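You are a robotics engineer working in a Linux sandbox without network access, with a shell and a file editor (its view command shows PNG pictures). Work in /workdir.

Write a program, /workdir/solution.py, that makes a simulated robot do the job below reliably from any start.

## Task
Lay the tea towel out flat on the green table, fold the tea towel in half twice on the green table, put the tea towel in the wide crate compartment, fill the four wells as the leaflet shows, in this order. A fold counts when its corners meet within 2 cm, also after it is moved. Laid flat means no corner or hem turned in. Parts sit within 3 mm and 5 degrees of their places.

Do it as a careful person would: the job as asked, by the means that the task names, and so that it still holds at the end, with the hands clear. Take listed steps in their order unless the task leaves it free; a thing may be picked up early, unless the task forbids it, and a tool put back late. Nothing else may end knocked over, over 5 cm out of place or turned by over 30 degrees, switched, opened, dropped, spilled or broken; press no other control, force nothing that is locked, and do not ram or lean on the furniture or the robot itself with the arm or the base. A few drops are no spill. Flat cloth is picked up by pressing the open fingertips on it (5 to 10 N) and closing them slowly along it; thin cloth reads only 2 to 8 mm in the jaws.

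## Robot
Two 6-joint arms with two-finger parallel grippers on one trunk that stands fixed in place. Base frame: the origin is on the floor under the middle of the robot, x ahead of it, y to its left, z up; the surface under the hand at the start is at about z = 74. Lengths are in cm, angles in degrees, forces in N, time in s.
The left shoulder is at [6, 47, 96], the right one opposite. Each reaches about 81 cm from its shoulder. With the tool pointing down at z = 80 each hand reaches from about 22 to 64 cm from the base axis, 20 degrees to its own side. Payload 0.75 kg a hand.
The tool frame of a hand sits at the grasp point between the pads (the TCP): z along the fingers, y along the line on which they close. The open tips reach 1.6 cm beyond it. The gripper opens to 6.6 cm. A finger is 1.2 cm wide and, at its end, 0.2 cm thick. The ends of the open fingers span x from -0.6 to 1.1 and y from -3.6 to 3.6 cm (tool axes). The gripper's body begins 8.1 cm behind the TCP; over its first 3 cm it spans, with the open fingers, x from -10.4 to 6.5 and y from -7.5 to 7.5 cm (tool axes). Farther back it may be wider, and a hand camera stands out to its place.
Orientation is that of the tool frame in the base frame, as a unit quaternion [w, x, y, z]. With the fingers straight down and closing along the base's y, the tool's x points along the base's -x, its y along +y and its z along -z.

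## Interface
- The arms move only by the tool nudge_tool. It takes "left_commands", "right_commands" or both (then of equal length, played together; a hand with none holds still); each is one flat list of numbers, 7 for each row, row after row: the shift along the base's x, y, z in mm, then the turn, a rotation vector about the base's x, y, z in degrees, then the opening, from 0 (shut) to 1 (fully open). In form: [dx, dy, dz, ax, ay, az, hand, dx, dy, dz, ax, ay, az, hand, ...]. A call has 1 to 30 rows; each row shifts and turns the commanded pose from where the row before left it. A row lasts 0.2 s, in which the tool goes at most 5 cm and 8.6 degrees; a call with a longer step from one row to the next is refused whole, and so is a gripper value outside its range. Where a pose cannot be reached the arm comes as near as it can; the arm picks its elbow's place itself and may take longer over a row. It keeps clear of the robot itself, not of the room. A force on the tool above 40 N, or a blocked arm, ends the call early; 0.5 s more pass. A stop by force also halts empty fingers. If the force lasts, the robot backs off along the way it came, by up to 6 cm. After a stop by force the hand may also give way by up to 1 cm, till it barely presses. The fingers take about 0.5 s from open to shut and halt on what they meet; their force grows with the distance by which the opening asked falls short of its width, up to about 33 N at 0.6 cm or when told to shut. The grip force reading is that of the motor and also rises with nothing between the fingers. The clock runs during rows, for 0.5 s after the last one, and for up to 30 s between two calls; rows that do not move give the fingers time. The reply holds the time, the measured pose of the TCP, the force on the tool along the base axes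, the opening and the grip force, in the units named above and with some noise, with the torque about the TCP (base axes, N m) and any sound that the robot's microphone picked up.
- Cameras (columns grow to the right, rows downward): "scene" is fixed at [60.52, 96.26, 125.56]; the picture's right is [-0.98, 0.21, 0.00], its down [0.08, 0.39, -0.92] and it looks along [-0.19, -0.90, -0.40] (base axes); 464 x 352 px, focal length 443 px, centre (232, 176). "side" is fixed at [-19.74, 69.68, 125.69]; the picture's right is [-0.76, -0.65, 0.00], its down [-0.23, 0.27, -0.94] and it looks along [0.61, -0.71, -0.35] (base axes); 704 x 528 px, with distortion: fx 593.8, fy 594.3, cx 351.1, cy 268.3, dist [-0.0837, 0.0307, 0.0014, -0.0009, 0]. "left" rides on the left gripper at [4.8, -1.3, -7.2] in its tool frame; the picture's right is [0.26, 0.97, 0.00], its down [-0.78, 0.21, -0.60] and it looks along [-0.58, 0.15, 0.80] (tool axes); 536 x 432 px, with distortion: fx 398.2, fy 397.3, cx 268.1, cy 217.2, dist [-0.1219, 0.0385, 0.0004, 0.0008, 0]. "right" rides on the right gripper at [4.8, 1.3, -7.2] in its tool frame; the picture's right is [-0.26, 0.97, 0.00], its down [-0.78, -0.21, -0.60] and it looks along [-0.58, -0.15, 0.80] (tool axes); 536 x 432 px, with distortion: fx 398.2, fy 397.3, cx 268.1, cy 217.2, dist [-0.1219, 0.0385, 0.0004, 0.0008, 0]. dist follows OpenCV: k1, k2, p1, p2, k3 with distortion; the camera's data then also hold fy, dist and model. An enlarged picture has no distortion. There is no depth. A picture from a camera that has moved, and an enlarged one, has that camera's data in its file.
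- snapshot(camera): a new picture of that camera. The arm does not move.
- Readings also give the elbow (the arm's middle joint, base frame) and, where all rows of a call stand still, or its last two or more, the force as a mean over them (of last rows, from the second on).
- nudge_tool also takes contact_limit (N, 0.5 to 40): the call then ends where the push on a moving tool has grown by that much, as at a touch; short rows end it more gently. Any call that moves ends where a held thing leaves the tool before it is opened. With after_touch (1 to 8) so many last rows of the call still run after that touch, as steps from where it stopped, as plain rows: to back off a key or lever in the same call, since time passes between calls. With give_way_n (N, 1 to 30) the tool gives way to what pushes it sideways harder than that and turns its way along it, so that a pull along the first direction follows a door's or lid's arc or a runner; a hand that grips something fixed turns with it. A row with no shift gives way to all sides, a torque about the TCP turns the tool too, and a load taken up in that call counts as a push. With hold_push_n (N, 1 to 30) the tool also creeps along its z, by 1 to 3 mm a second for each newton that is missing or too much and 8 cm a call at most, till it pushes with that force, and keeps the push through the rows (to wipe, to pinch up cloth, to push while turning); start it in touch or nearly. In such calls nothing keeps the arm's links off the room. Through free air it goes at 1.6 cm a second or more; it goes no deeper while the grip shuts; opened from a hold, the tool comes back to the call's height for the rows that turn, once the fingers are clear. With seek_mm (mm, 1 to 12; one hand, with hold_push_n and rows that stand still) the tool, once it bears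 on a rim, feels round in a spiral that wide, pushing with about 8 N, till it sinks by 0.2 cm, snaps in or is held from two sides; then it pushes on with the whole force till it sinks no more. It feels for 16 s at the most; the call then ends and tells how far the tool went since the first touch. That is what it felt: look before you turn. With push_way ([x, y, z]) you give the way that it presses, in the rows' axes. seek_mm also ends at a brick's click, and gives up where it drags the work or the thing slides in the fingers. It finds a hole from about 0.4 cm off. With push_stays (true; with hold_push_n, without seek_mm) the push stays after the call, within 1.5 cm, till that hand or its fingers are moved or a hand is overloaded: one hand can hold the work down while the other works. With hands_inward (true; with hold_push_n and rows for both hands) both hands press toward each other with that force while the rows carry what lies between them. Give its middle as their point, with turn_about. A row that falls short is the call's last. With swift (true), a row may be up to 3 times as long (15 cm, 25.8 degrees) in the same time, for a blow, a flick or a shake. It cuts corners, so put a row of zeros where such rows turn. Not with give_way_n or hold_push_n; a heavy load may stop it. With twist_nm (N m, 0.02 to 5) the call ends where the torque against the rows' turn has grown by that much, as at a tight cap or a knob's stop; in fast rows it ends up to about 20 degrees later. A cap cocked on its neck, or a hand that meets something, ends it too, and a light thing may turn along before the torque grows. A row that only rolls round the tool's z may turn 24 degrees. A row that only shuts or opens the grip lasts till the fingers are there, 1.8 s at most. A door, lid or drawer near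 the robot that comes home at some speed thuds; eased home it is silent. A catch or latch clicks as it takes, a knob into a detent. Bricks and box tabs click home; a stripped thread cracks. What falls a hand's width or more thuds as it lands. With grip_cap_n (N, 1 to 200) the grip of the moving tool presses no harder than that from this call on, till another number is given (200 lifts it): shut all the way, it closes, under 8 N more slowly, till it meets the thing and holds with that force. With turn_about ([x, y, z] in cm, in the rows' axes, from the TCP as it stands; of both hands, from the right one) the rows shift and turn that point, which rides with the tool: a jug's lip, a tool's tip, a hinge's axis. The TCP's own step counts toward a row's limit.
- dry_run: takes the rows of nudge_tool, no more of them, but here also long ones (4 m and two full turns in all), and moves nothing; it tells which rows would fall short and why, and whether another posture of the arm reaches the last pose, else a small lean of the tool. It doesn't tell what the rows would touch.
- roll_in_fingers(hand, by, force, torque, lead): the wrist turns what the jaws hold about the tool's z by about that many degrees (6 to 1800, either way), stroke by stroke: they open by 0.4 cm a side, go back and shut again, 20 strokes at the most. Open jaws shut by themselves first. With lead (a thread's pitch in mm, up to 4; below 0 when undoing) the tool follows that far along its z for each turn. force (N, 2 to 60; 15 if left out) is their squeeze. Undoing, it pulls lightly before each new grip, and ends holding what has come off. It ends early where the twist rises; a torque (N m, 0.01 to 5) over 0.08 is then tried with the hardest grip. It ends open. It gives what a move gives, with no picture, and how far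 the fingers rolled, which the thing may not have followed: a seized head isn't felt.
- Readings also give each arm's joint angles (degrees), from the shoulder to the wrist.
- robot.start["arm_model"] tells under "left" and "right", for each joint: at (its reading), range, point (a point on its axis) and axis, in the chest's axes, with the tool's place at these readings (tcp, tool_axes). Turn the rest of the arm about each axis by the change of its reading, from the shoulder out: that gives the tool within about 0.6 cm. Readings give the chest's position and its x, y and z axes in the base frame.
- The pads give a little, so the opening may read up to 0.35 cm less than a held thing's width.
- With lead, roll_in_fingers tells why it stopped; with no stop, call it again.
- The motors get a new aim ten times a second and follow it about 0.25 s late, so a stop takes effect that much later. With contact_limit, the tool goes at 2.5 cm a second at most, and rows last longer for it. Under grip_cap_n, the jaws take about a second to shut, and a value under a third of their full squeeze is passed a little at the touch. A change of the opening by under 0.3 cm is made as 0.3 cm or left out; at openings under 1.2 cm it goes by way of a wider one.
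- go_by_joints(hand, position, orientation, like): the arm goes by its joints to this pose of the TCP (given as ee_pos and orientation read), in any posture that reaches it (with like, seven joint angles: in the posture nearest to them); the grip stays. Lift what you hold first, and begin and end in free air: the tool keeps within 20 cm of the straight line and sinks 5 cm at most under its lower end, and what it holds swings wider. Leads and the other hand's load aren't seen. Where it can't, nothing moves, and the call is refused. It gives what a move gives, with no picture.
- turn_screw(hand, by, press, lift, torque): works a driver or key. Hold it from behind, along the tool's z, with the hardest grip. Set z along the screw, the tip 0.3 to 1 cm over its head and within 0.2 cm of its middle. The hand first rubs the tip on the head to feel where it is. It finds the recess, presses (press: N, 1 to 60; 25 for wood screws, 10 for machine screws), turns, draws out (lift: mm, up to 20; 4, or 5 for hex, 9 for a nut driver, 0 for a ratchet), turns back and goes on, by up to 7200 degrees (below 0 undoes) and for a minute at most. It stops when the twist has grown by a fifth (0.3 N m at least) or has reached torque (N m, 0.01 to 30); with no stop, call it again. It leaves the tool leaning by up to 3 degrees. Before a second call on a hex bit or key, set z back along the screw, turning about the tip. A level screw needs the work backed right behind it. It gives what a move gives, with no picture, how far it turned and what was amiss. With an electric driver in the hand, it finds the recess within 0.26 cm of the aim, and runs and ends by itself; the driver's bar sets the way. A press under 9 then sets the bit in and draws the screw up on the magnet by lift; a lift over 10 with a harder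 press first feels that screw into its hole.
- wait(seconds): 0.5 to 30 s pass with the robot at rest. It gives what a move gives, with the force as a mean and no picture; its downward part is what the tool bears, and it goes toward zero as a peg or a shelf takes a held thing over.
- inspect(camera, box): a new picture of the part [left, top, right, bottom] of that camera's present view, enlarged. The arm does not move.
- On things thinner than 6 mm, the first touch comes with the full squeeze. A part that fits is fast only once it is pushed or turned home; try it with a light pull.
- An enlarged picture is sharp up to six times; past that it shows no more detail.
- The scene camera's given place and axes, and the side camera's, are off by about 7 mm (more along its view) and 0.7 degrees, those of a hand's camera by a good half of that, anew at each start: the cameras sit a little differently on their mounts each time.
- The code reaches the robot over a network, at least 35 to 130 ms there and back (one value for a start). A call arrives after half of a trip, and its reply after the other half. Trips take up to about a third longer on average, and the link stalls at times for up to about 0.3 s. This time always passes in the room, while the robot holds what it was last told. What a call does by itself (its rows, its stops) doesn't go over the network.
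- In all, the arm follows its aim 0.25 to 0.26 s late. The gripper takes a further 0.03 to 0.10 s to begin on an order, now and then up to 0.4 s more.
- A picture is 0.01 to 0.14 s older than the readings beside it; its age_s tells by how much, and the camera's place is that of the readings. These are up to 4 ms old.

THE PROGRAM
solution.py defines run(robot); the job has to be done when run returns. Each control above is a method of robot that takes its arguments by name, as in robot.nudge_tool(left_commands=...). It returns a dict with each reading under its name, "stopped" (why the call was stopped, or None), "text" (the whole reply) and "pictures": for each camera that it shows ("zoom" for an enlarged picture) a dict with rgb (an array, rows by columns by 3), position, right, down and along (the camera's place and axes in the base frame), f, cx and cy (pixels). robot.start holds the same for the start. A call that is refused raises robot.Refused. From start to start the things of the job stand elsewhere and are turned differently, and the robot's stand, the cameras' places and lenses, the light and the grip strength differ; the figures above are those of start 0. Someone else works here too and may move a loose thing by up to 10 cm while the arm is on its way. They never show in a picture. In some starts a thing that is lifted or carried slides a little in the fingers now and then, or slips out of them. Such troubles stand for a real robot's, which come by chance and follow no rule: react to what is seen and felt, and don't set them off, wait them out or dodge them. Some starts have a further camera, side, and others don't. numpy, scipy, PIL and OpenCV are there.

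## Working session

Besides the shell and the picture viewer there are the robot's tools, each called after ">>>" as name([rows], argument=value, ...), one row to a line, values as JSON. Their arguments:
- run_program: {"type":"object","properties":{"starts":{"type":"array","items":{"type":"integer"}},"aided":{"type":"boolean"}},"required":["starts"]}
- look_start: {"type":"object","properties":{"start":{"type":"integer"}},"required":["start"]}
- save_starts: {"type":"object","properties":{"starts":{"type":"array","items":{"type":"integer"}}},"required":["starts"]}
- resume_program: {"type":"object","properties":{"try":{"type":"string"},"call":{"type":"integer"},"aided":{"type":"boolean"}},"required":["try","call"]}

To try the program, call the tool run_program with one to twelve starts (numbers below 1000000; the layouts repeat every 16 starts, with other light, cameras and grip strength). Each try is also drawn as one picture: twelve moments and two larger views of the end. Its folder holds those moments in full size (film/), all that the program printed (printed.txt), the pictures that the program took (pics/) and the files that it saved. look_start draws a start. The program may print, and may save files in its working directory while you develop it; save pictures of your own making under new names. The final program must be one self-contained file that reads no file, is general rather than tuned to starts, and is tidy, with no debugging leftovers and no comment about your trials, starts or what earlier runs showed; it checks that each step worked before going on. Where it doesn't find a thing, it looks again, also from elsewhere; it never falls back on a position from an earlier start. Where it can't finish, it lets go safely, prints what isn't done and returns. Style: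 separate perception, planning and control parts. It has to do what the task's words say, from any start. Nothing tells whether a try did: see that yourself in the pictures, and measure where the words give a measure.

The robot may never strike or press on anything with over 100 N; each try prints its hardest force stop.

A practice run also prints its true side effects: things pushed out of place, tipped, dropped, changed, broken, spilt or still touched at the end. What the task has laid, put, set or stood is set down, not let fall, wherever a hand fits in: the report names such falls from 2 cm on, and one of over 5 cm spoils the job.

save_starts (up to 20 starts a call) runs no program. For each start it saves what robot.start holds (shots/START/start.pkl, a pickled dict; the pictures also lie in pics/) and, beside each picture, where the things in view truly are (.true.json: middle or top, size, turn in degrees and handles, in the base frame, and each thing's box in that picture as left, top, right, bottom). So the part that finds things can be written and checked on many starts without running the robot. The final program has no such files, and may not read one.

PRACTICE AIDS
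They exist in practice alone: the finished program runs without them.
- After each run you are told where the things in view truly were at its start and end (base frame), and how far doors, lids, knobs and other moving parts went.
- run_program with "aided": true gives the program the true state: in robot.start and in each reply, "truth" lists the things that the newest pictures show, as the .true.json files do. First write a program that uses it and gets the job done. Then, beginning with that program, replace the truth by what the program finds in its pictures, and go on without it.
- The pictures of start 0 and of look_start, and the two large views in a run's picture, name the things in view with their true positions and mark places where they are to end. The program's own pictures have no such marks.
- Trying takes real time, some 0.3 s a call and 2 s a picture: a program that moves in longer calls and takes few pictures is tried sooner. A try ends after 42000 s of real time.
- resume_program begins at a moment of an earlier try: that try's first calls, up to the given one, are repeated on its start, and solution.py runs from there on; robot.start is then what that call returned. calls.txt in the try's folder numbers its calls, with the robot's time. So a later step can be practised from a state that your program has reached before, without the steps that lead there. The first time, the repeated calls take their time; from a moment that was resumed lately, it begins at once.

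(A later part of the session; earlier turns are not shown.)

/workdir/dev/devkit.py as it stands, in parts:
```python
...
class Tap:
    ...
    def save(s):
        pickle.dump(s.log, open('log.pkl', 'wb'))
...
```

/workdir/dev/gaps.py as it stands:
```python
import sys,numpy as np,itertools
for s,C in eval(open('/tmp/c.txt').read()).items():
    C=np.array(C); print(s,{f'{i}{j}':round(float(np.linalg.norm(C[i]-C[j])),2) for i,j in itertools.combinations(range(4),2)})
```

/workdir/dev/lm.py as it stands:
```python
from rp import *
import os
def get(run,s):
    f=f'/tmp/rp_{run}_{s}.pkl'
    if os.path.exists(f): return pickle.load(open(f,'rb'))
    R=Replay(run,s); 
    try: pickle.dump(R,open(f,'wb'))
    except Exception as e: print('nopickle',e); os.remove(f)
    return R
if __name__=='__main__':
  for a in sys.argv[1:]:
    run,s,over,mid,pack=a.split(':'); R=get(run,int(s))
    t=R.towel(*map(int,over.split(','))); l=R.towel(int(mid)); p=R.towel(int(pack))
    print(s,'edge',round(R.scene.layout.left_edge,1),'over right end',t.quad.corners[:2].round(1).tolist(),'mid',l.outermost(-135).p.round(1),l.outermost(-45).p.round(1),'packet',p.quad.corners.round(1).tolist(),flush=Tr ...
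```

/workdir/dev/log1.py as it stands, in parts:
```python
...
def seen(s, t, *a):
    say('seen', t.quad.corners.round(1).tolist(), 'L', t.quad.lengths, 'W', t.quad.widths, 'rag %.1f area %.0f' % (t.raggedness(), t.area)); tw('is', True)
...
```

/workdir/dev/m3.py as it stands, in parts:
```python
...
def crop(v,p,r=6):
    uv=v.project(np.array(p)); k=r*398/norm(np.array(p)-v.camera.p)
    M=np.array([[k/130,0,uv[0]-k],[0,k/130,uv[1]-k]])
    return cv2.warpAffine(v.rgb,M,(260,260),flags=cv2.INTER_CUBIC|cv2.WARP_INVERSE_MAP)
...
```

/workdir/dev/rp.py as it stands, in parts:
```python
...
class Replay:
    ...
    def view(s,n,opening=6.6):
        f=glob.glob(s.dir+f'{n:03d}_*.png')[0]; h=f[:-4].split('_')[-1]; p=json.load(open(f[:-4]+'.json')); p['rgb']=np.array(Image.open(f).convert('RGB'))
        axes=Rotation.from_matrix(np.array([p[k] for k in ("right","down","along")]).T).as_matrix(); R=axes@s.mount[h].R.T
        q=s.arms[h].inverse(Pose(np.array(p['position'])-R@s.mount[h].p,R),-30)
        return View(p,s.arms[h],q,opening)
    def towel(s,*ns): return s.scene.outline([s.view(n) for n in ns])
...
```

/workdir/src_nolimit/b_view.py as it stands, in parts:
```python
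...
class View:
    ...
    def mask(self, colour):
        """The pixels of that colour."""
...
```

>>> run_program(starts=[228,229,230,231,232,233,234,235,236,237])

```text
start 228: the program ran to its end; ended at 728 s after 394 calls; force stops 0; side effects: none; picture: runs/041_start228/film.png
truly, at the start (base frame, cm): tea towel middle [43.8, -0.6, 75.9], its own corners [[40.7, 9.6, 74.1], [47.0, 5.1, 74.1], [60.6, -2.6, 74.1], [37.7, -12.9, 74.1]], 26% lying open; green table top [55.0, -14.0, 74.0], turned 90.0 degrees; wide crate compartment top [42.0, -40.5, 74.5], turned -90.0 degrees; candle tin middle [64.4, 16.4, 76.8], turned -4.0 degrees; wax melt bar middle [56.0, 16.8, 77.7], turned 164.0 degrees; blue matchbox middle [50.8, 38.8, 76.8], turned 65.0 degrees; small oil bottle middle [30.1, 7.4, 77.8], turned 166.0 degrees; gift crate middle [42.0, -44.0, 75.8], turned -90.0 degrees
truly, at the end (base frame, cm): tea towel middle [41.7, -41.7, 74.9], its own corners [[30.8, -48.3, 75.2], [31.1, -48.7, 75.1], [30.1, -48.8, 75.2], [30.4, -48.0, 74.6]], 26% lying open; green table top [55.0, -14.0, 74.0], turned 90.0 degrees; wide crate compartment top [41.6, -40.3, 74.5], turned -91.0 degrees; candle tin middle [51.1, -54.5, 78.2], turned -6.0 degrees; wax melt bar middle [44.1, -54.4, 79.1], turned -91.0 degrees; blue matchbox middle [38.0, -54.3, 78.2], turned -91.0 degrees; small oil bottle middle [31.6, -54.3, 79.2], turned 42.0 degrees; gift crate middle [41.6, -43.8, 75.8], turned -91.0 degrees; leaflet middle [71.5, -48.3, 87.3], turned -78.0 degrees

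start 229: the program crashed; ended at 144 s after 93 calls; force stops 0; side effects: gs towel is still touched; picture: runs/041_start229/film.png
truly, at the start (base frame, cm): tea towel middle [46.6, 11.8, 75.9], its own corners [[38.0, 18.8, 74.1], [46.6, 19.0, 74.1], [59.8, 20.1, 76.7], [50.5, -5.8, 74.1]], 28% lying open; green table top [54.9, -4.0, 74.0], turned 90.0 degrees; wide crate compartment top [42.0, -30.5, 74.5], turned -90.0 degrees; candle tin middle [59.0, 48.4, 76.8], turned -82.0 degrees; wax melt bar middle [28.0, 35.3, 77.7], turned -161.0 degrees; blue matchbox middle [40.6, 21.9, 76.8], turned -156.0 degrees; small oil bottle middle [34.4, 40.6, 77.8], turned -174.0 degrees; gift crate middle [42.0, -34.0, 75.8], turned -90.0 degrees
truly, at the end (base frame, cm): tea towel middle [34.0, 7.3, 77.3], its own corners [[53.2, -3.8, 74.1], [24.5, -1.1, 74.1], [30.8, 26.1, 88.0], [38.3, 2.9, 76.5]], 33% lying open; green table top [54.9, -4.0, 74.0], turned 90.0 degrees; wide crate compartment top [42.0, -30.5, 74.5], turned -90.0 degrees; candle tin middle [59.0, 48.4, 76.8], turned -82.0 degrees; wax melt bar middle [60.3, 40.5, 77.7], turned 165.0 degrees; blue matchbox middle [66.2, 46.2, 76.8], turned -164.0 degrees; small oil bottle middle [53.3, 43.6, 77.8], turned -175.0 degrees; gift crate middle [42.0, -34.0, 75.8], turned -90.0 degrees
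Traceback (most recent call last):
  File "solution.py", line 2395, in run
    step()
    ~~~~^^
  File "solution.py", line 1950, in flatten
    towel, failed = self.open_crease(towel, side) if creased else self.spread(towel, failed), False
                                                                  ~~~~~~~~~~~^^^^^^^^^^^^^^^
  File "solution.py", line 1961, in spread
    self.lay_out(self.take_long_hem(hem, pinches), hem.side)
                 ~~~~~~~~~~~~~~~~~~^^^^^^^^^^^^^^
  File "solution.py", line 1997, in take_long_hem
    pinches["right"] = self.take_trailing_corner()
                       ~~~~~~~~~~~~~~~~~~~~~~~~~^^
  File "solution.py", line 2018, in take_trailing_corner
    corner = other_way(self.scene.outline([self.rig.look("right")]).outermost(-135))
                       ~~~~~~~~~~~~~~~~~~~~~~~~~~~~~~~~~~~~~~~~~~~~~~~~~~~~~~^^^^^^
  File "solution.py", line 839, in outermost
    p = self.points[self.seen][np.argmax(self.points[self.seen] @ along(angle))]
                               ~~~~~~~~~^^^^^^^^^^^^^^^^^^^^^^^^^^^^^^^^^^^^^^^
ValueError: attempt to get argmax of an empty sequence

start 230: the program ran to its end; ended at 804 s after 455 calls; force stops 0; side effects: none; picture: runs/041_start230/film.png
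truly, at the start (base frame, cm): tea towel middle [41.2, -7.4, 76.1], its own corners [[38.7, 3.1, 74.1], [44.6, -3.3, 74.1], [57.5, -8.8, 74.1], [32.8, -22.5, 74.1]], 29% lying open; green table top [55.0, -14.0, 74.0], turned 90.0 degrees; wide crate compartment top [42.0, -40.5, 74.5], turned -90.0 degrees; candle tin middle [32.9, 11.3, 76.8], turned 174.0 degrees; wax melt bar middle [48.1, 15.2, 77.7], turned 45.0 degrees; blue matchbox middle [60.3, 23.0, 76.8], turned -25.0 degrees; small oil bottle middle [54.2, 32.2, 77.8], turned -123.0 degrees; gift crate middle [42.0, -44.0, 75.8], turned -90.0 degrees
truly, at the end (base frame, cm): tea towel middle [41.4, -41.3, 74.9], its own corners [[30.3, -47.5, 75.1], [30.4, -48.2, 74.9], [30.2, -48.2, 74.7], [30.2, -47.8, 74.6]], 26% lying open; green table top [55.0, -14.0, 74.0], turned 90.0 degrees; wide crate compartment top [41.4, -40.1, 74.5], turned -88.0 degrees; candle tin middle [51.2, -53.9, 78.2], turned 101.0 degrees; wax melt bar middle [44.4, -54.0, 79.1], turned 92.0 degrees; blue matchbox middle [38.3, -54.3, 78.2], turned 92.0 degrees; small oil bottle middle [31.9, -54.5, 79.2], turned 127.0 degrees; gift crate middle [41.5, -43.6, 75.8], turned -88.0 degrees; leaflet middle [72.0, -43.4, 87.3], turned -94.0 degrees

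start 231: the program ran to its end; ended at 799 s after 443 calls; force stops 0; side effects: none; picture: runs/041_start231/film.png
truly, at the start (base frame, cm): tea towel middle [49.7, 1.8, 76.2], its own corners [[46.1, 12.2, 74.1], [52.5, 6.8, 74.1], [59.0, 3.2, 75.4], [42.0, -9.7, 74.1]], 24% lying open; green table top [55.0, -14.0, 74.0], turned 90.0 degrees; wide crate compartment top [42.0, -40.5, 74.5], turned -90.0 degrees; candle tin middle [39.1, 13.1, 76.8], turned 41.0 degrees; wax melt bar middle [36.2, 33.6, 77.7], turned 130.0 degrees; blue matchbox middle [31.2, 22.8, 76.8], turned -164.0 degrees; small oil bottle middle [69.1, 20.7, 77.8], turned -74.0 degrees; gift crate middle [42.0, -44.0, 75.8], turned -90.0 degrees
truly, at the end (base frame, cm): tea towel middle [41.5, -41.2, 74.9], its own corners [[30.4, -47.7, 75.0], [30.4, -48.4, 74.6], [30.0, -48.1, 74.6], [30.1, -46.5, 74.6]], 26% lying open; green table top [55.0, -14.0, 74.0], turned 90.0 degrees; wide crate compartment top [41.2, -40.2, 74.5], turned -89.0 degrees; candle tin middle [51.0, -54.1, 78.2], turned -48.0 degrees; wax melt bar middle [44.0, -54.3, 79.1], turned -88.0 degrees; blue matchbox middle [37.9, -54.3, 78.2], turned -89.0 degrees; small oil bottle middle [31.7, -54.6, 79.2], turned -145.0 degrees; gift crate middle [41.3, -43.7, 75.8], turned -89.0 degrees; leaflet middle [74.8, -44.9, 87.3], turned -91.0 degrees

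start 232: the program ran to its end; ended at 73 s after 60 calls; force stops 0; side effects: gs bar on the floor; picture: runs/041_start232/film.png
truly, at the start (base frame, cm): tea towel middle [48.6, -6.6, 75.7], its own corners [[40.3, 0.0, 74.1], [48.1, -0.4, 74.1], [61.2, 1.8, 76.7], [50.5, -23.8, 74.2]], 28% lying open; green table top [60.0, -19.0, 74.0], turned 90.0 degrees; wide crate compartment top [47.0, -45.5, 74.5], turned -90.0 degrees; candle tin middle [47.1, 8.4, 76.8], turned -145.0 degrees; wax melt bar middle [55.4, 18.1, 77.7], turned -61.0 degrees; blue matchbox middle [30.5, 5.1, 76.8], turned 28.0 degrees; small oil bottle middle [57.6, 25.7, 77.8], turned -165.0 degrees; gift crate middle [47.0, -49.0, 75.8], turned -90.0 degrees
truly, at the end (base frame, cm): tea towel middle [48.6, -6.6, 75.7], its own corners [[40.3, 0.0, 74.1], [48.1, -0.4, 74.1], [61.2, 1.8, 76.7], [50.5, -23.8, 74.2]], 28% lying open; green table top [60.0, -19.0, 74.0], turned 90.0 degrees; wide crate compartment top [47.0, -45.5, 74.5], turned -90.0 degrees; candle tin middle [47.1, 8.4, 76.8], turned -145.0 degrees; wax melt bar middle [56.0, 53.7, 0.9], turned 180.0 degrees; blue matchbox middle [30.5, 5.1, 76.8], turned 28.0 degrees; small oil bottle middle [57.6, 25.7, 77.8], turned -165.0 degrees; gift crate middle [47.0, -49.0, 75.8], turned -90.0 degrees
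Stopped: the wax melt bar is not in sight. Not done: make room for the towel, lay the towel flat, fold it twice, put it in the crate, put the candle tin in its well, put the wax melt bar in its well, put the matchbox in its well, put the oil bottle in its well.

start 233: the program ran to its end; ended at 887 s after 490 calls; force stops 0; side effects: none; picture: runs/041_start233/film.png
truly, at the start (base frame, cm): tea towel middle [44.6, -1.0, 75.9], its own corners [[40.7, 9.2, 74.1], [46.7, 5.4, 74.1], [59.8, 1.9, 74.1], [38.5, -13.9, 74.1]], 25% lying open; green table top [55.0, -14.0, 74.0], turned 90.0 degrees; wide crate compartment top [42.0, -40.5, 74.5], turned -90.0 degrees; candle tin middle [51.6, 21.7, 76.8], turned -177.0 degrees; wax melt bar middle [44.8, 36.1, 77.7], turned 108.0 degrees; blue matchbox middle [31.3, 6.9, 76.8], turned 66.0 degrees; small oil bottle middle [27.1, 30.3, 77.8], turned 178.0 degrees
truly, at the end (base frame, cm): tea towel middle [41.3, -41.6, 74.9], its own corners [[30.4, -48.3, 75.1], [30.6, -48.9, 74.9], [30.4, -49.0, 74.8], [30.6, -48.7, 74.6]], 27% lying open; green table top [55.0, -14.0, 74.0], turned 90.0 degrees; wide crate compartment top [40.9, -40.2, 74.5], turned -89.0 degrees; candle tin middle [50.7, -54.1, 78.2], turned -47.0 degrees; wax melt bar middle [43.6, -54.2, 79.1], turned -89.0 degrees; blue matchbox middle [37.6, -54.4, 78.2], turned -89.0 degrees; small oil bottle middle [31.2, -54.5, 79.2], turned 96.0 degrees; gift crate middle [40.9, -43.7, 75.8], turned -89.0 degrees; leaflet middle [71.6, -34.4, 87.3], turned -88.0 degrees

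start 234: the program ran to its end; ended at 756 s after 420 calls; force stops 0; side effects: none; picture: runs/041_start234/film.png
truly, at the start (base frame, cm): tea towel middle [52.2, -3.0, 76.0], its own corners [[44.2, 4.8, 74.1], [53.2, 3.2, 74.1], [62.9, 4.0, 74.1], [55.2, -19.0, 74.2]], 25% lying open; green table top [54.9, -14.0, 74.0], turned 90.0 degrees; wide crate compartment top [42.0, -40.5, 74.5], turned -90.0 degrees; candle tin middle [47.9, 34.7, 76.8], turned -151.0 degrees; wax melt bar middle [49.2, 20.3, 77.7], turned -132.0 degrees; blue matchbox middle [60.8, 35.5, 76.8], turned -52.0 degrees; small oil bottle middle [26.5, 8.3, 77.8], turned -20.0 degrees
truly, at the end (base frame, cm): tea towel middle [41.5, -42.2, 75.3], its own corners [[30.7, -47.6, 75.5], [30.5, -48.0, 75.4], [29.9, -48.3, 74.9], [29.8, -48.0, 74.6]], 25% lying open; green table top [54.9, -14.0, 74.0], turned 90.0 degrees; wide crate compartment top [41.2, -40.3, 74.5], turned -90.0 degrees; candle tin middle [50.7, -54.4, 78.2], turned 84.0 degrees; wax melt bar middle [43.6, -54.5, 79.1], turned -90.0 degrees; blue matchbox middle [37.5, -54.4, 78.2], turned 89.0 degrees; small oil bottle middle [31.3, -54.3, 79.2], turned -12.0 degrees; gift crate middle [41.1, -43.8, 75.8], turned -90.0 degrees

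start 235: the program ran to its end; ended at 846 s after 468 calls; force stops 0; side effects: none; picture: runs/041_start235/film.png
truly, at the start (base frame, cm): tea towel middle [44.9, -1.6, 75.9], its own corners [[39.0, 8.2, 74.1], [46.6, 3.1, 74.1], [61.6, 2.0, 74.1], [45.6, -18.2, 74.2]], 28% lying open; green table top [54.9, -14.0, 74.0], turned 90.0 degrees; wide crate compartment top [42.0, -40.5, 74.5], turned -90.0 degrees; candle tin middle [68.4, 16.6, 76.8], turned 47.0 degrees; wax melt bar middle [49.0, 26.2, 77.7], turned -43.0 degrees; blue matchbox middle [38.3, 23.4, 76.8], turned 172.0 degrees; small oil bottle middle [23.5, 27.4, 77.8], turned 97.0 degrees
truly, at the end (base frame, cm): tea towel middle [42.1, -41.2, 74.8], its own corners [[30.7, -47.6, 75.0], [30.9, -48.1, 74.9], [31.4, -48.4, 74.7], [31.3, -48.2, 74.6]], 27% lying open; green table top [54.9, -14.0, 74.0], turned 90.0 degrees; wide crate compartment top [41.8, -40.2, 74.5], turned -89.0 degrees; candle tin middle [51.5, -54.2, 78.2], turned 38.0 degrees; wax melt bar middle [44.5, -54.2, 79.1], turned -90.0 degrees; blue matchbox middle [38.5, -54.3, 78.2], turned -89.0 degrees; small oil bottle middle [32.2, -54.5, 79.2], turned 79.0 degrees; gift crate middle [41.9, -43.7, 75.8], turned -89.0 degrees

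start 236: the program ran to its end; ended at 761 s after 424 calls; force stops 0; side effects: none; picture: runs/041_start236/film.png
truly, at the start (base frame, cm): tea towel middle [47.1, 2.9, 76.0], its own corners [[37.9, 11.2, 74.1], [46.4, 8.8, 74.1], [58.3, 9.3, 77.7], [50.7, -13.8, 74.1]], 24% lying open; green table top [54.9, -14.0, 74.0], turned 90.0 degrees; wide crate compartment top [42.0, -40.5, 74.5], turned -90.0 degrees; candle tin middle [54.6, 25.7, 76.8], turned -87.0 degrees; wax melt bar middle [31.8, 29.4, 77.7], turned 97.0 degrees; blue matchbox middle [45.3, 36.6, 76.8], turned 84.0 degrees; small oil bottle middle [40.1, 17.2, 77.8], turned -174.0 degrees; gift crate middle [42.0, -44.0, 75.8], turned -90.0 degrees
truly, at the end (base frame, cm): tea towel middle [40.4, -41.9, 74.9], its own corners [[30.1, -48.7, 75.7], [30.4, -49.1, 75.5], [29.2, -49.3, 74.9], [29.4, -49.2, 74.6]], 26% lying open; green table top [54.9, -14.0, 74.0], turned 90.0 degrees; wide crate compartment top [40.9, -40.1, 74.5], turned -89.0 degrees; candle tin middle [50.8, -54.0, 78.2], turned 73.0 degrees; wax melt bar middle [43.8, -54.3, 79.1], turned 91.0 degrees; blue matchbox middle [37.6, -54.4, 78.2], turned -89.0 degrees; small oil bottle middle [31.4, -54.5, 79.2], turned 71.0 degrees; gift crate middle [40.9, -43.6, 75.8], turned -89.0 degrees; leaflet middle [72.5, -44.2, 87.3], turned -92.0 degrees

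start 237: the program ran to its end; ended at 819 s after 461 calls; force stops 0; side effects: none; picture: runs/041_start237/film.png
truly, at the start (base frame, cm): tea towel middle [49.9, -14.3, 75.9], its own corners [[42.2, -5.7, 74.1], [50.3, -7.7, 74.1], [63.3, -6.8, 74.2], [51.4, -31.2, 74.2]], 29% lying open; green table top [60.0, -19.0, 74.0], turned 90.0 degrees; wide crate compartment top [47.0, -45.5, 74.5], turned -90.0 degrees; candle tin middle [60.8, 4.1, 76.8], turned 57.0 degrees; wax melt bar middle [50.7, 18.4, 77.7], turned 163.0 degrees; blue matchbox middle [30.3, 14.5, 76.8], turned 159.0 degrees; small oil bottle middle [43.5, 35.8, 77.8], turned 35.0 degrees; gift crate middle [47.0, -49.0, 75.8], turned -90.0 degrees
truly, at the end (base frame, cm): tea towel middle [46.6, -45.9, 74.9], its own corners [[35.6, -52.7, 75.9], [37.5, -52.8, 76.0], [35.4, -53.4, 75.1], [35.7, -52.6, 74.6]], 26% lying open; green table top [60.0, -19.0, 74.0], turned 90.0 degrees; wide crate compartment top [46.2, -44.6, 74.5], turned -89.0 degrees; candle tin middle [55.9, -58.6, 78.2], turned -51.0 degrees; wax melt bar middle [48.9, -58.8, 79.1], turned -89.0 degrees; blue matchbox middle [42.8, -58.8, 78.2], turned -88.0 degrees; small oil bottle middle [36.6, -58.9, 79.2], turned -81.0 degrees; gift crate middle [46.2, -48.1, 75.8], turned -89.0 degrees
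```

```bash
cd /workdir/dev; cat > /tmp/c.txt <<'E'
{228:[[30.8, -48.3, 75.2], [31.1, -48.7, 75.1], [30.1, -48.8, 75.2], [30.4, -48.0, 74.6]],
230:[[30.3, -47.5, 75.1], [30.4, -48.2, 74.9], [30.2, -48.2, 74.7], [30.2, -47.8, 74.6]],
231:[[30.4, -47.7, 75.0], [30.4, -48.4, 74.6], [30.0, -48.1, 74.6], [30.1, -46.5, 74.6]],
233:[[30.4, -48.3, 75.1], [30.6, -48.9, 74.9], [30.4, -49.0, 74.8], [30.6, -48.7, 74.6]],
234:[[30.7, -47.6, 75.5], [30.5, -48.0, 75.4], [29.9, -48.3, 74.9], [29.8, -48.0, 74.6]],
235:[[30.7, -47.6, 75.0], [30.9, -48.1, 74.9], [31.4, -48.4, 74.7], [31.3, -48.2, 74.6]],
236:[[30.1, -48.7, 75.7], [30.4, -49.1, 75.5], [29.2, -49.3, 74.9], [29.4, -49.2, 74.6]],
237:[[35.6, -52.7, 75.9], [37.5, -52.8, 76.0], [35.4, -53.4, 75.1], [35.7, -52.6, 74.6]]}
E
python3 gaps.py; cd ../runs; for d in 041_start*; do echo $d $(stat -c %y $d/solution.py | cut -c12-19) $(stat -c '%z' $d/film.png | cut -c12-19) $(tail -1 $d/calls.txt); done; ls 041_start232/pics | grep png | tr '\n' ' '; ls 041_start229/pics | grep png | tail -8 | tr '\n' ' '; sed -n 28,60p 041_start232/calls.txt | tr '\n' ';'
```

```text
228 {'01': 0.51, '02': 0.86, '03': 0.78, '12': 1.01, '13': 1.11, '23': 1.04}
230 {'01': 0.73, '02': 0.81, '03': 0.59, '12': 0.28, '13': 0.54, '23': 0.41}
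231 {'01': 0.81, '02': 0.69, '03': 1.3, '12': 0.5, '13': 1.92, '23': 1.6}
233 {'01': 0.66, '02': 0.76, '03': 0.67, '12': 0.24, '13': 0.36, '23': 0.41}
234 {'01': 0.46, '02': 1.22, '03': 1.33, '12': 0.84, '13': 1.06, '23': 0.44}
235 {'01': 0.55, '02': 1.1, '03': 0.94, '12': 0.62, '13': 0.51, '23': 0.24}
236 {'01': 0.54, '02': 1.35, '03': 1.4, '12': 1.36, '13': 1.35, '23': 0.37}
237 {'01': 1.91, '02': 1.08, '03': 1.31, '12': 2.36, '13': 2.29, '23': 0.99}
041_start228 06:38:50 07:44:19 394 727.6 s nudge_tool
041_start229 06:37:57 06:59:26 93 144.1 s snapshot
041_start230 06:37:57 07:55:33 455 804.1 s nudge_tool
041_start231 06:37:57 07:56:40 443 798.6 s nudge_tool
041_start232 06:38:45 06:43:48 60 73.1 s nudge_tool
041_start233 06:37:51 07:57:15 490 887.2 s nudge_tool
041_start234 06:38:51 07:48:46 420 755.6 s nudge_tool
041_start235 06:37:57 07:51:13 468 845.6 s nudge_tool
041_start236 06:37:57 07:47:58 424 760.7 s nudge_tool
041_start237 06:38:46 07:53:32 461 819.2 s nudge_tool
000_left.png 000_right.png 000_scene.png 000_side.png 002_left.png 003_right.png 006_left.png 007_right.png 009_left.png 010_right.png 013_left.png 014_right.png 016_left.png 017_right.png 020_left.png 021_right.png 023_left.png 024_right.png 027_left.png 028_right.png 030_left.png 031_right.png 033_left.png 034_right.png 037_left.png 053_left.png 055_left.png 058_left.png 059_right.png 061_left.png 062_right.png 064_left.png 065_right.png 068_left.png 069_right.png 082_left.png 083_right.png 093_left.png 094_right.png 097_left.png 099_left.png 100_right.png 114_right.png 28 27.8 s nudge_tool;29 27.9 s snapshot;30 27.9 s snapshot;31 36.7 s nudge_tool;32 36.7 s snapshot;33 38.1 s nudge_tool;34 39.1 s nudge_tool;35 40.0 s nudge_tool;36 41.6 s nudge_tool;37 43.9 s nudge_tool;38 44.9 s nudge_tool;39 46.6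 s nudge_tool;40 49.2 s nudge_tool;41 50.9 s nudge_tool;42 52.5 s nudge_tool;43 53.6 s nudge_tool;44 55.8 s nudge_tool;45 55.8 s snapshot;46 58.0 s nudge_tool;47 58.0 s snapshot;48 61.4 s nudge_tool;49 61.4 s snapshot;50 61.5 s snapshot;51 63.9 s nudge_tool;52 63.9 s snapshot;53 64.0 s snapshot;54 66.2 s nudge_tool;55 66.2 s snapshot;56 66.3 s snapshot;57 69.0 s nudge_tool;58 69.1 s snapshot;59 69.2 s snapshot;60 73.1 s nudge_tool;
```

>>> save_starts(starts=[229,232,237])

```text
shots/229: start.pkl, pics/000_scene.true.json, pics/000_right.true.json, pics/000_left.true.json, pics/000_side.true.json
shots/232: start.pkl, pics/000_scene.true.json, pics/000_right.true.json, pics/000_left.true.json, pics/000_side.true.json
shots/237: start.pkl, pics/000_scene.true.json, pics/000_right.true.json, pics/000_left.true.json, pics/000_side.true.json
```

View /workdir/runs/041_start232/film.png

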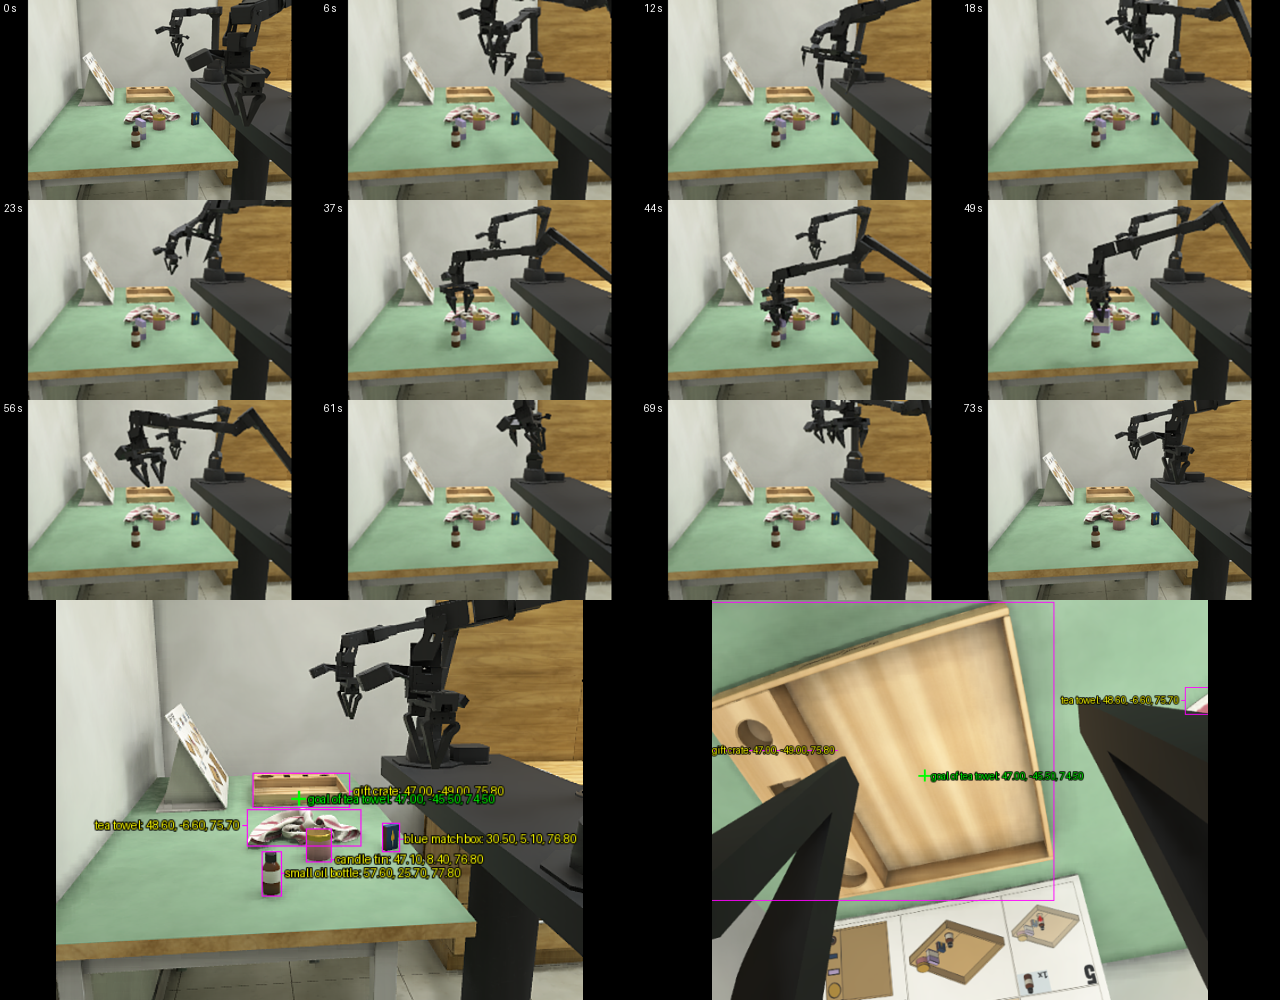

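```bash
cd /workdir; ls runs/041_start232/film | tr '\n' ' '; python3 - <<'E'
import glob
from PIL import Image, ImageDraw
fs=sorted(glob.glob('/workdir/runs/041_start232/film/*'))
print(Image.open(fs[0]).size)
T=[]
for f in fs[5:9]:
    p=Image.open(f).convert('RGB'); w,h=p.size; T.append(p.crop((int(w*.2),int(h*.2),int(w*.7),int(h*.85))).resize((400,400)))
for s,n in ((232,37),(232,53),(229,97),(229,114)):
    f=glob.glob(f'/workdir/runs/041_start{s}/pics/{n:03d}_*.png')[0]
    p=Image.open(f).convert('RGB').resize((400,322)); ImageDraw.Draw(p).text((4,4),f'{s} '+f.split('/')[-1],fill=(255,255,0)); T.append(p)
im=Image.new('RGB',(1600,730))
for k,p in enumerate(T): im.paste(p,(k%4*400,k//4*400))
im.save('/workdir/view/a.png')
E
sed -n '/^class Layout/,/^class Pinch/p;/^def grips_on/,/^def standing_at/p' src/f_plan.py
```

```text
00_0s.png 01_6s.png 02_12s.png 03_18s.png 04_23s.png 05_37s.png 06_44s.png 07_49s.png 08_56s.png 09_61s.png 10_69s.png 11_73s.png (640, 400)
class Layout:
    """Where on the table the work is done."""

    def __init__(self, near_edge, left_edge, crate):
        self.near_edge, self.left_edge = near_edge, left_edge
        self.shift = max(0.0, near_edge - 23.5)
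        crate_side = crate.p[1] + CRATE_SIZE[1] / 2
        self.hanging = np.array([44 + self.shift, max(-15.0, crate_side + 8.5)])
        self.towel_y = max(-3.0, crate_side + 31.5)
        self.lane_x = 38.0
        self.turntable = np.array([40 + self.shift, self.towel_y + 14])
        self.dock = np.array([42.5, min(left_edge - 36.5, 6.0)])
        self.handovers = np.array([[32, 0], [30, -4], [36, 0]]) + [self.shift, 0]
        self.clearings = np.array([[44, 16], [42, 26], [46, 6]])

    def room_from_towel(self, xy):
        """How far a place is from everything that the towel sweeps over."""
        x, y = xy[..., 0] - self.shift, xy[..., 1]
        return np.maximum(x - 67, np.minimum(x - 50, y - self.towel_y - 24.5))

    def parking_places(self, shoulder, taken):
        """Free places out of the towel's way, the handiest first."""
        grid = np.array(list(itertools.product(np.arange(50, 78, 0.5), np.arange(self.left_edge - 4.5, 10, -0.5))))
        grid = grid[(self.room_from_towel(grid) > 3.5) & np.all([norm(grid - xy[:2]) > 7.5 for xy in taken], axis=0)]
        return grid[np.argsort(norm(grid - shoulder[:2]))]


def block_of(solid, pose):
    """The obstacle that a thing is."""
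    yaw = heading(max(pose.R.T[:2], key=lambda axis: norm(axis[:2])))
    extent = solid.points @ pose.R.T @ rot(2, yaw)
    slope = LEAFLET_SIZE[0] / 2 / LEAFLET_SIZE[2] if solid is LEAFLET else 0.0
    return Block(pose.p, yaw, extent[:, :2].max(0), pose.p[2] + extent[:, 2].max(), slope)


# ---- pinching, sliding and carrying cloth

class Pinch:
def grips_on(item, pose, for_well):
    """Ways to hold an item, as the tool's pose in its axes; a well needs an upright hand on the broad faces."""
    yaws = range(0, 360, 15 if item.round else 180 if for_well else 90)
    leans = [0] if for_well else range(-54, 55, 6) if standing(pose) else range(-132, 133, 6)
    for R in itertools.starmap(tool_axes, itertools.product(yaws, leans)):
        width = item.size[0] if item.round else abs(R[:2, 1]) @ item.size[:2]
        if abs(pose.R[2] @ R[:, 1]) < (0.6 if item.round else 0.2) and pose.R[2] @ R[:, 2] < -0.58:
            if standing(pose):
                tip = UP * (item.size[2] / 2 - item.hold - 1.2 * (not for_well and R[2, 2] < -0.62))
            else:
                tip = R[:, 2] * 0.8 + pose.R[2] * max(0, TABLE_Z + 1.3 - pose.p[2])
            yield Grip(tip_pose(tip, R), width)


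def jaw_width(grip):
    return min(JAW_SPAN, grip.width + 2.6)


def pose_cost(arm, pose, width, blocks):
    """How awkward a pose for taking or leaving an item is; infinite if it is not clear or out of reach."""
    joints = [arm.inverse(p, 0) for p in (pose, drawn_back(pose, 7))]
    if any(q is None for q in joints):
        return math.inf
    centres, radii = arm_balls(arm, joints[0], width)
    gap = gap_to_blocks((centres, radii), blocks)
    heights = centres[:, 2] - radii - TABLE_Z
    if gap < 0.2 or heights[:8].min() < 0 or heights[8:].min() < 1:
        return math.inf
    roll = abs(joints[0][5] + joints[0][3] * math.cos(math.radians(joints[0][4])))
    lean, room = math.degrees(math.acos(np.clip(-pose.R[2, 2], -1, 1))), min(map(arm.room, joints))
    return lean + 0.08 * roll + 2 * max(0, roll - 140) + 8 * max(0, 2 - gap) + 15 * max(0, 2 - room)


def item_gap(item, pose, blocks):
    return gap_to_blocks((pose.p + item.points @ pose.R.T, 0.0), blocks)


def plan_carry(arm, item, grip, start, goal, blocks):
    """Tool poses that take an item, as low as is clear, from over its start to over its goal."""
    tools = [moved_by(pose, grip.tool) for pose in (start, goal)]
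    bearings = [heading(tool.p - arm.shoulder) for tool in tools]
    turn = np.diff([b + wrap(heading(tool.R[:, 1]) - 90 - b) for b, tool in zip(bearings, tools)])[0]
    for lift in (2.5, 5.5, 9.5):
        z = max(start.p[2] + lift, TABLE_Z + item.size.max() / 2 + lift)
        ends = Pose(at_height(start.p, z), start.R), Pose(at_height(goal.p, z), rot(2, -turn) @ goal.R)
        shares = np.linspace(0, 1, 3 + int(norm(goal.p - start.p) / 4 + abs(turn) / 25))
        poses = [Pose(pose.p, rot(2, turn * t) @ pose.R) for t in shares for pose in [blend(*ends, t)]]
        joints = [arm.inverse(moved_by(pose, grip.tool), 0) for pose in poses]
        if all(q is not None and gap_to_blocks(arm_balls(arm, q, grip.width), blocks) > 1 and item_gap(item, pose, blocks) > 0.8
               for q, pose in zip(joints, poses)) and abs(np.diff(joints, axis=0)).max() < 90:
            return [moved_by(pose, grip.tool) for pose in poses]
    return None


def plan_move(arm, item, start, goals, blocks, for_well=False):
    """The handiest grip and goal for moving an item, or None."""
    grips = grips_on(item, start, for_well)
    picks = [(pose_cost(arm, moved_by(start, grip.tool), jaw_width(grip), blocks) + 2 * grip.width, grip) for grip in grips]
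    goals = [goal for goal in goals if for_well or item_gap(item, goal, blocks) > 1]
    best = (math.inf, None)
    for pick_cost, grip in sorted(picks, key=lambda pick: pick[0]):
        for goal in goals if pick_cost < best[0] else []:
            cost = pick_cost + pose_cost(arm, moved_by(goal, grip.tool), grip.width + 1.2, blocks)
            if cost < best[0] and plan_carry(arm, item, grip, start, goal, blocks):
                best = (cost, (grip, goal))
    return best[1]


def standing_at(item, xy):
```

View /workdir/view/a.png

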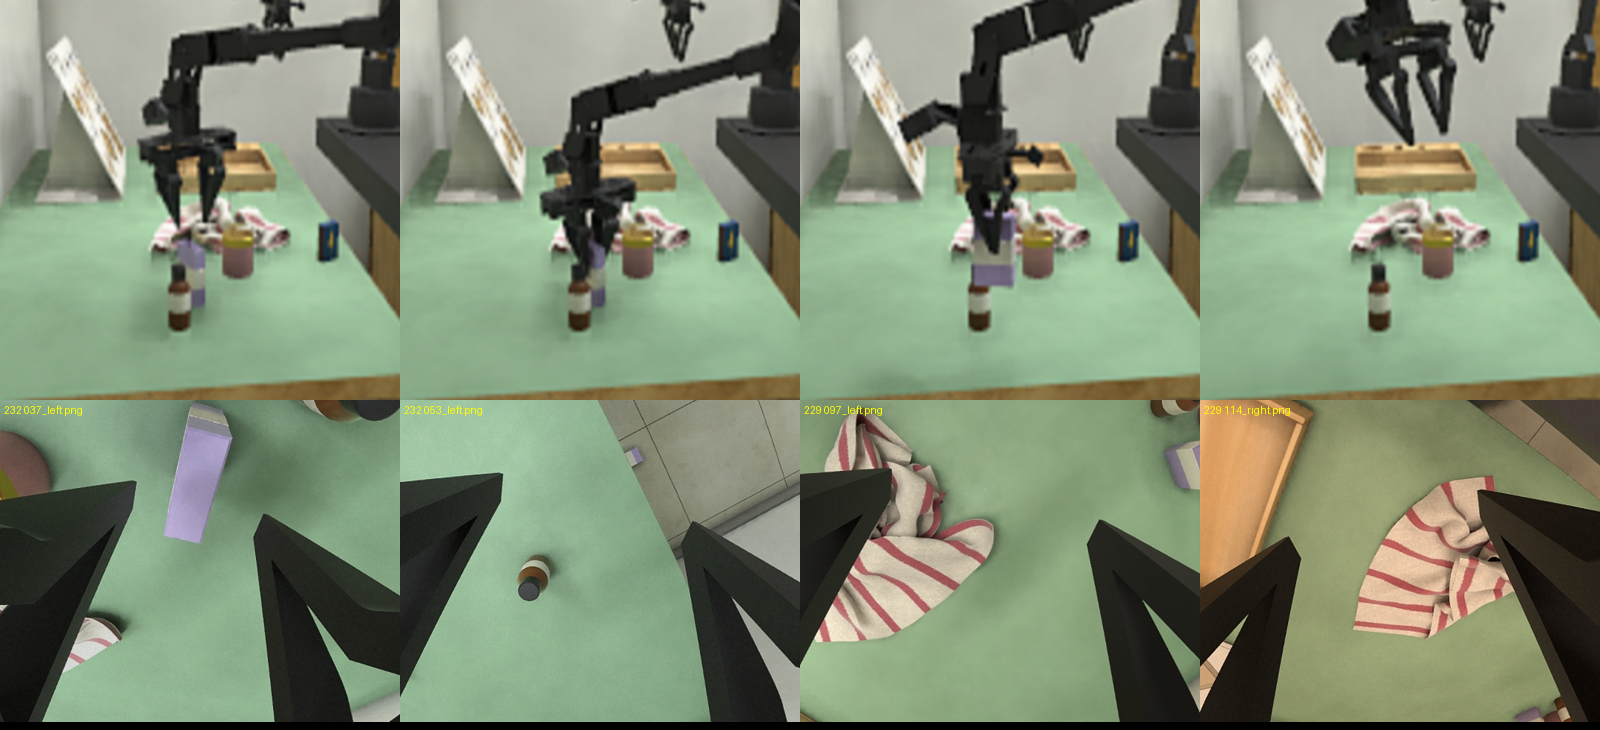

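```bash
cd /workdir; sed -n '1,/^class Matches/p' src/b_view.py | head -120; cd dev; export OMP_NUM_THREADS=1 OPENBLAS_NUM_THREADS=1; python3 - <<'E'
from lm import *
R=get('041',229)
for n in (3,7,10,14,17,21,24,28,31,34,83,94,100,114):
    try: v=R.view(n)
    except Exception as e: continue
    print(n,{c:round(float(v.mask(c).mean()),2) for c in ('table','cloth','red','wood')}, v.rgb[60:120,250:330].reshape(-1,3).mean(0).round())
t=R.towel(114); print(t.area,t.seen.mean())
E
```

```text
# ======================================================================================
# Perception: pictures and self-calibration
# ======================================================================================

# Ranges of log(red / green), log(blue / green) and brightness, all taken against the table's own.
COLOURS = {
    "table": (-0.15, 0.085, -0.11, 0.11, 0.45, 9), "cloth": (0.085, 2.0, -0.03, 0.6, 0.55, 9),
    "red": (0.48, 2.0, 0.08, 0.6, 0.2, 9), "wood": (0.2, 0.7, -0.5, -0.03, 0.2, 9),
    "gold": (0.15, 0.62, -2.0, -0.44, 0.2, 9), "lilac": (0.17, 0.42, 0.31, 0.7, 0.5, 9),
    "blue": (-0.8, 0.0, 0.3, 1.2, 0.2, 9), "amber": (0.36, 1.5, -0.6, -0.08, 0.12, 0.72),
}


def disc(radius):
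    return cv2.getStructuringElement(cv2.MORPH_ELLIPSE, (2 * radius + 1, 2 * radius + 1))


def grown(mask, radius):
    return cv2.dilate(mask.astype(np.uint8), disc(radius)) > 0


def shrunk(mask, radius):
    return cv2.erode(mask.astype(np.uint8), disc(radius)) > 0


class View:
    """A hand camera's picture; its place follows the arm's latest calibration."""

    def __init__(self, picture, arm, q, opening):
        self.arm, self.q, self.opening = arm, q, opening
        self.rgb = np.ascontiguousarray(picture["rgb"], np.uint8)
        self.size = np.array(self.rgb.shape[1::-1])
        self.focal = np.array([picture["f"], picture.get("fy", picture["f"])])
        self.centre = np.array([picture["cx"], picture["cy"]])
        self.dist = np.array(picture.get("dist", np.zeros(5)), float)
        tool = arm.forward(q)
        axes = Rotation.from_matrix(np.array([picture[k] for k in ("right", "down", "along")]).T).as_matrix()
        self.mount = Pose(tool.R.T @ (picture["position"] - tool.p), tool.R.T @ axes)
        self.cached = (None, None)
        self.masks = {}

    def camera_with(self, errors):
        tool = self.arm.forward(self.q + self.arm.offset(self.q, errors))
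        return Pose(tool.p + tool.R @ (self.mount.p + errors[9:12]), tool.R @ turn_matrix(errors[6:9]) @ self.mount.R)

    @property
    def camera(self):
        if self.cached[0] is not self.arm.errors:
            self.cached = (self.arm.errors, self.camera_with(self.arm.errors))
        return self.cached[1]

    def project(self, points, camera=None):
        """Pixels of points; those far outside the view land far outside the picture."""
        camera = camera or self.camera
        local = (points - camera.p) @ camera.R
        xy = np.clip(local[..., :2] / np.maximum(local[..., 2:], 1e-3), -3, 3)
        x, y = xy[..., 0], xy[..., 1]
        k1, k2, p1, p2, _ = self.dist
        r2 = x * x + y * y
        radial = 1 + k1 * r2 + k2 * r2 * r2
        bent = np.stack([x * radial + 2 * p1 * x * y + p2 * (r2 + 2 * x * x),
                         y * radial + 2 * p2 * x * y + p1 * (r2 + 2 * y * y)], -1)
        return bent * self.focal + self.centre

    def local_rays(self, uv):
        K = np.array([[self.focal[0], 0, self.centre[0]], [0, self.focal[1], self.centre[1]], [0, 0, 1]])
        xy = cv2.undistortPoints(np.asarray(uv, float).reshape(-1, 1, 2), K, self.dist).reshape(-1, 2)
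        return unit(at_height(xy, 1.0))

    def inside(self, uv, border=2):
        return ((uv >= border) & (uv <= self.size - 1 - border)).all(-1)

    @cached_property
    def smooth(self):
        return cv2.GaussianBlur(self.rgb.astype(np.float32), (0, 0), 0.8)

    @cached_property
    def fingers(self):
        """The pixels that the hand's own fingers hide."""
        dark = shrunk(self.smooth.max(2) < 70, 2)
        labels = cv2.connectedComponents(dark.astype(np.uint8))[1]
        keep = [k for k in np.unique(np.r_[labels[-1], labels[150:, 0], labels[150:, -1]]) if k]
        return grown(np.isin(labels, keep), 7)

    @cached_property
    def tint(self):
        """Each pixel's hue and brightness against the table's."""
        rgb = self.smooth + 4
        hue = np.log(rgb[..., [0, 2]] / rgb[..., 1:2])
        green = (hue[..., 0] < -0.11) & (hue[..., 1] < -0.08) & (rgb[..., 1] > 70) & (rgb[..., 1] < 250)
        if green.mean() < 0.02:
            return np.dstack([hue + [0.19, 0.23], rgb.max(2) / 170])
        return np.dstack([hue - np.median(hue[green], axis=0), rgb.max(2) / np.median(rgb[green, 1])])

    def mask(self, colour):
        """The pixels of that colour."""
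        if colour not in self.masks:
            low, high = np.reshape(COLOURS[colour], (3, 2)).T
            found = ((self.tint > low) & (self.tint < high)).all(2)
            if colour == "lilac":
                found &= self.smooth[..., 2] > self.smooth[..., 1] + 12
            self.masks[colour] = cv2.medianBlur(found.astype(np.uint8), 3) > 0
        return self.masks[colour]

    def share(self, colour, uv, others=()):
        """How much of that colour there is at a grid of pixels, apart from what is on other things."""
        mask = self.mask(colour)
        if others:
            mask = mask & ~grown(np.any([solid.silhouette(pose, self) for solid, pose in others], axis=0), 5)
        return cv2.remap(mask.astype(np.float32), uv.astype(np.float32), None, cv2.INTER_LINEAR)

    def contrast(self, outlines, steps):
        """For each outline, a row of points, how much the colour differs these steps in pixels to both sides of it."""
        colours, uv = np.dstack([self.tint[..., :2], np.log(self.tint[..., 2] + 0.05) / 2]).astype(np.float32), self.project(outlines)
        outer, inner = (cv2.remap(colours, (uv + steps * side).astype(np.float32), None, cv2.INTER_LINEAR,
                                  borderMode=cv2.BORDER_REPLICATE) for side in (1, -1))
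        return np.tanh(norm(outer - inner) / 0.3).mean(1)

3 {'table': 0.0, 'cloth': 0.1, 'red': 0.02, 'wood': 0.19} [153. 160. 115.]
10 {'table': 0.0, 'cloth': 0.15, 'red': 0.02, 'wood': 0.12} [160. 168. 122.]
17 {'table': 0.0, 'cloth': 0.1, 'red': 0.0, 'wood': 0.42} [186. 140.  91.]
24 {'table': 0.0, 'cloth': 0.26, 'red': 0.0, 'wood': 0.39} [202. 146.  90.]
31 {'table': 0.0, 'cloth': 0.33, 'red': 0.0, 'wood': 0.34} [169. 137.  87.]
34 {'table': 0.0, 'cloth': 0.32, 'red': 0.01, 'wood': 0.32} [198. 143.  89.]
83 {'table': 0.0, 'cloth': 0.22, 'red': 0.03, 'wood': 0.1} [141. 149. 106.]
94 {'table': 0.0, 'cloth': 0.2, 'red': 0.03, 'wood': 0.11} [158. 162. 118.]
100 {'table': 0.0, 'cloth': 0.26, 'red': 0.07, 'wood': 0.2} [183. 149. 123.]
114 {'table': 0.0, 'cloth': 0.15, 'red': 0.03, 'wood': 0.21} [140. 146. 105.]
343.935 0.0
```

```bash
cd /workdir/dev; export OMP_NUM_THREADS=1 OPENBLAS_NUM_THREADS=1; cat > hue.py <<'E'
import glob,numpy as np,cv2,sys
from PIL import Image
def load(f):
    rgb=cv2.GaussianBlur(np.array(Image.open(f).convert('RGB')).astype(np.float32),(0,0),0.8)[::3,::3]+4
    return rgb,np.log(rgb[...,[0,2]]/rgb[...,1:2])
def old(rgb,h): return (h[...,0]<-0.11)&(h[...,1]<-0.08)&(rgb[...,1]>70)&(rgb[...,1]<250)
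def new(rgb,h): return (h.sum(2)<-0.26)&(h[...,0]<0.02)&(h[...,1]<0.02)&(rgb[...,1]>70)&(rgb[...,1]<250)
if __name__=='__main__':
  rows=[]
  for d in sorted(glob.glob('/workdir/runs/0[2-4]*_start*')):
    for c in ('left','right'):
        fs=sorted(glob.glob(d+f'/pics/*_{c}.png'))[1:7]
        if len(fs)<6 or int(fs[0].split('/')[-1][:3])>5: continue
        X=[load(f) for f in fs]; H=np.concatenate([h[(h.sum(2)<-0.2)&(h[...,0]<0.08)&(r[...,1]>70)&(r[...,1]<250)] for r,h in X])
        m=np.median(H,axis=0); rows.append((d[-12:],c,*m,np.mean([old(*x).mean() for x in X]),np.mean([new(*x).mean() for x in X])))
  A=np.array([r[2:] for r in rows]); print(len(A)); np.set_printoptions(precision=3,suppress=True)
  for name,v in (('r',A[:,0]),('b',A[:,1]),('sum',A[:,:2].sum(1))): print(name,np.percentile(v,[0,2,10,50,90,98,100]),v.std().round(3))
  for r in sorted(rows,key=lambda r:r[4]/r[5])[:8]: print(r[0],r[1],np.array(r[2:]))
  print('--'); 
  for r in sorted(rows,key=lambda r:r[4]/r[5])[-4:]: print(r[0],r[1],np.array(r[2:]))
E
python3 hue.py
```

```text
236
r [-0.268 -0.244 -0.217 -0.183 -0.148 -0.116 -0.057] 0.03
b [-0.337 -0.307 -0.263 -0.222 -0.183 -0.166 -0.148] 0.032
sum [-0.488 -0.468 -0.438 -0.403 -0.372 -0.356 -0.343] 0.026
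041_start229 right [-0.057 -0.332  0.     0.398]
026_start148 left [-0.097 -0.337  0.032  0.498]
024_start118 right [-0.11  -0.312  0.181  0.363]
028_start178 left [-0.115 -0.257  0.372  0.528]
026_start145 right [-0.116 -0.261  0.269  0.38 ]
020_start100 left [-0.116 -0.264  0.371  0.503]
035_start206 left [-0.12  -0.266  0.36   0.414]
035_start209 left [-0.12  -0.264  0.409  0.465]
--
026_start147 left [-0.216 -0.166  0.525  0.525]
026_start146 left [-0.193 -0.165  0.535  0.534]
025_start137 left [-0.221 -0.162  0.503  0.502]
020_start106 right [-0.202 -0.148  0.439  0.438]
```

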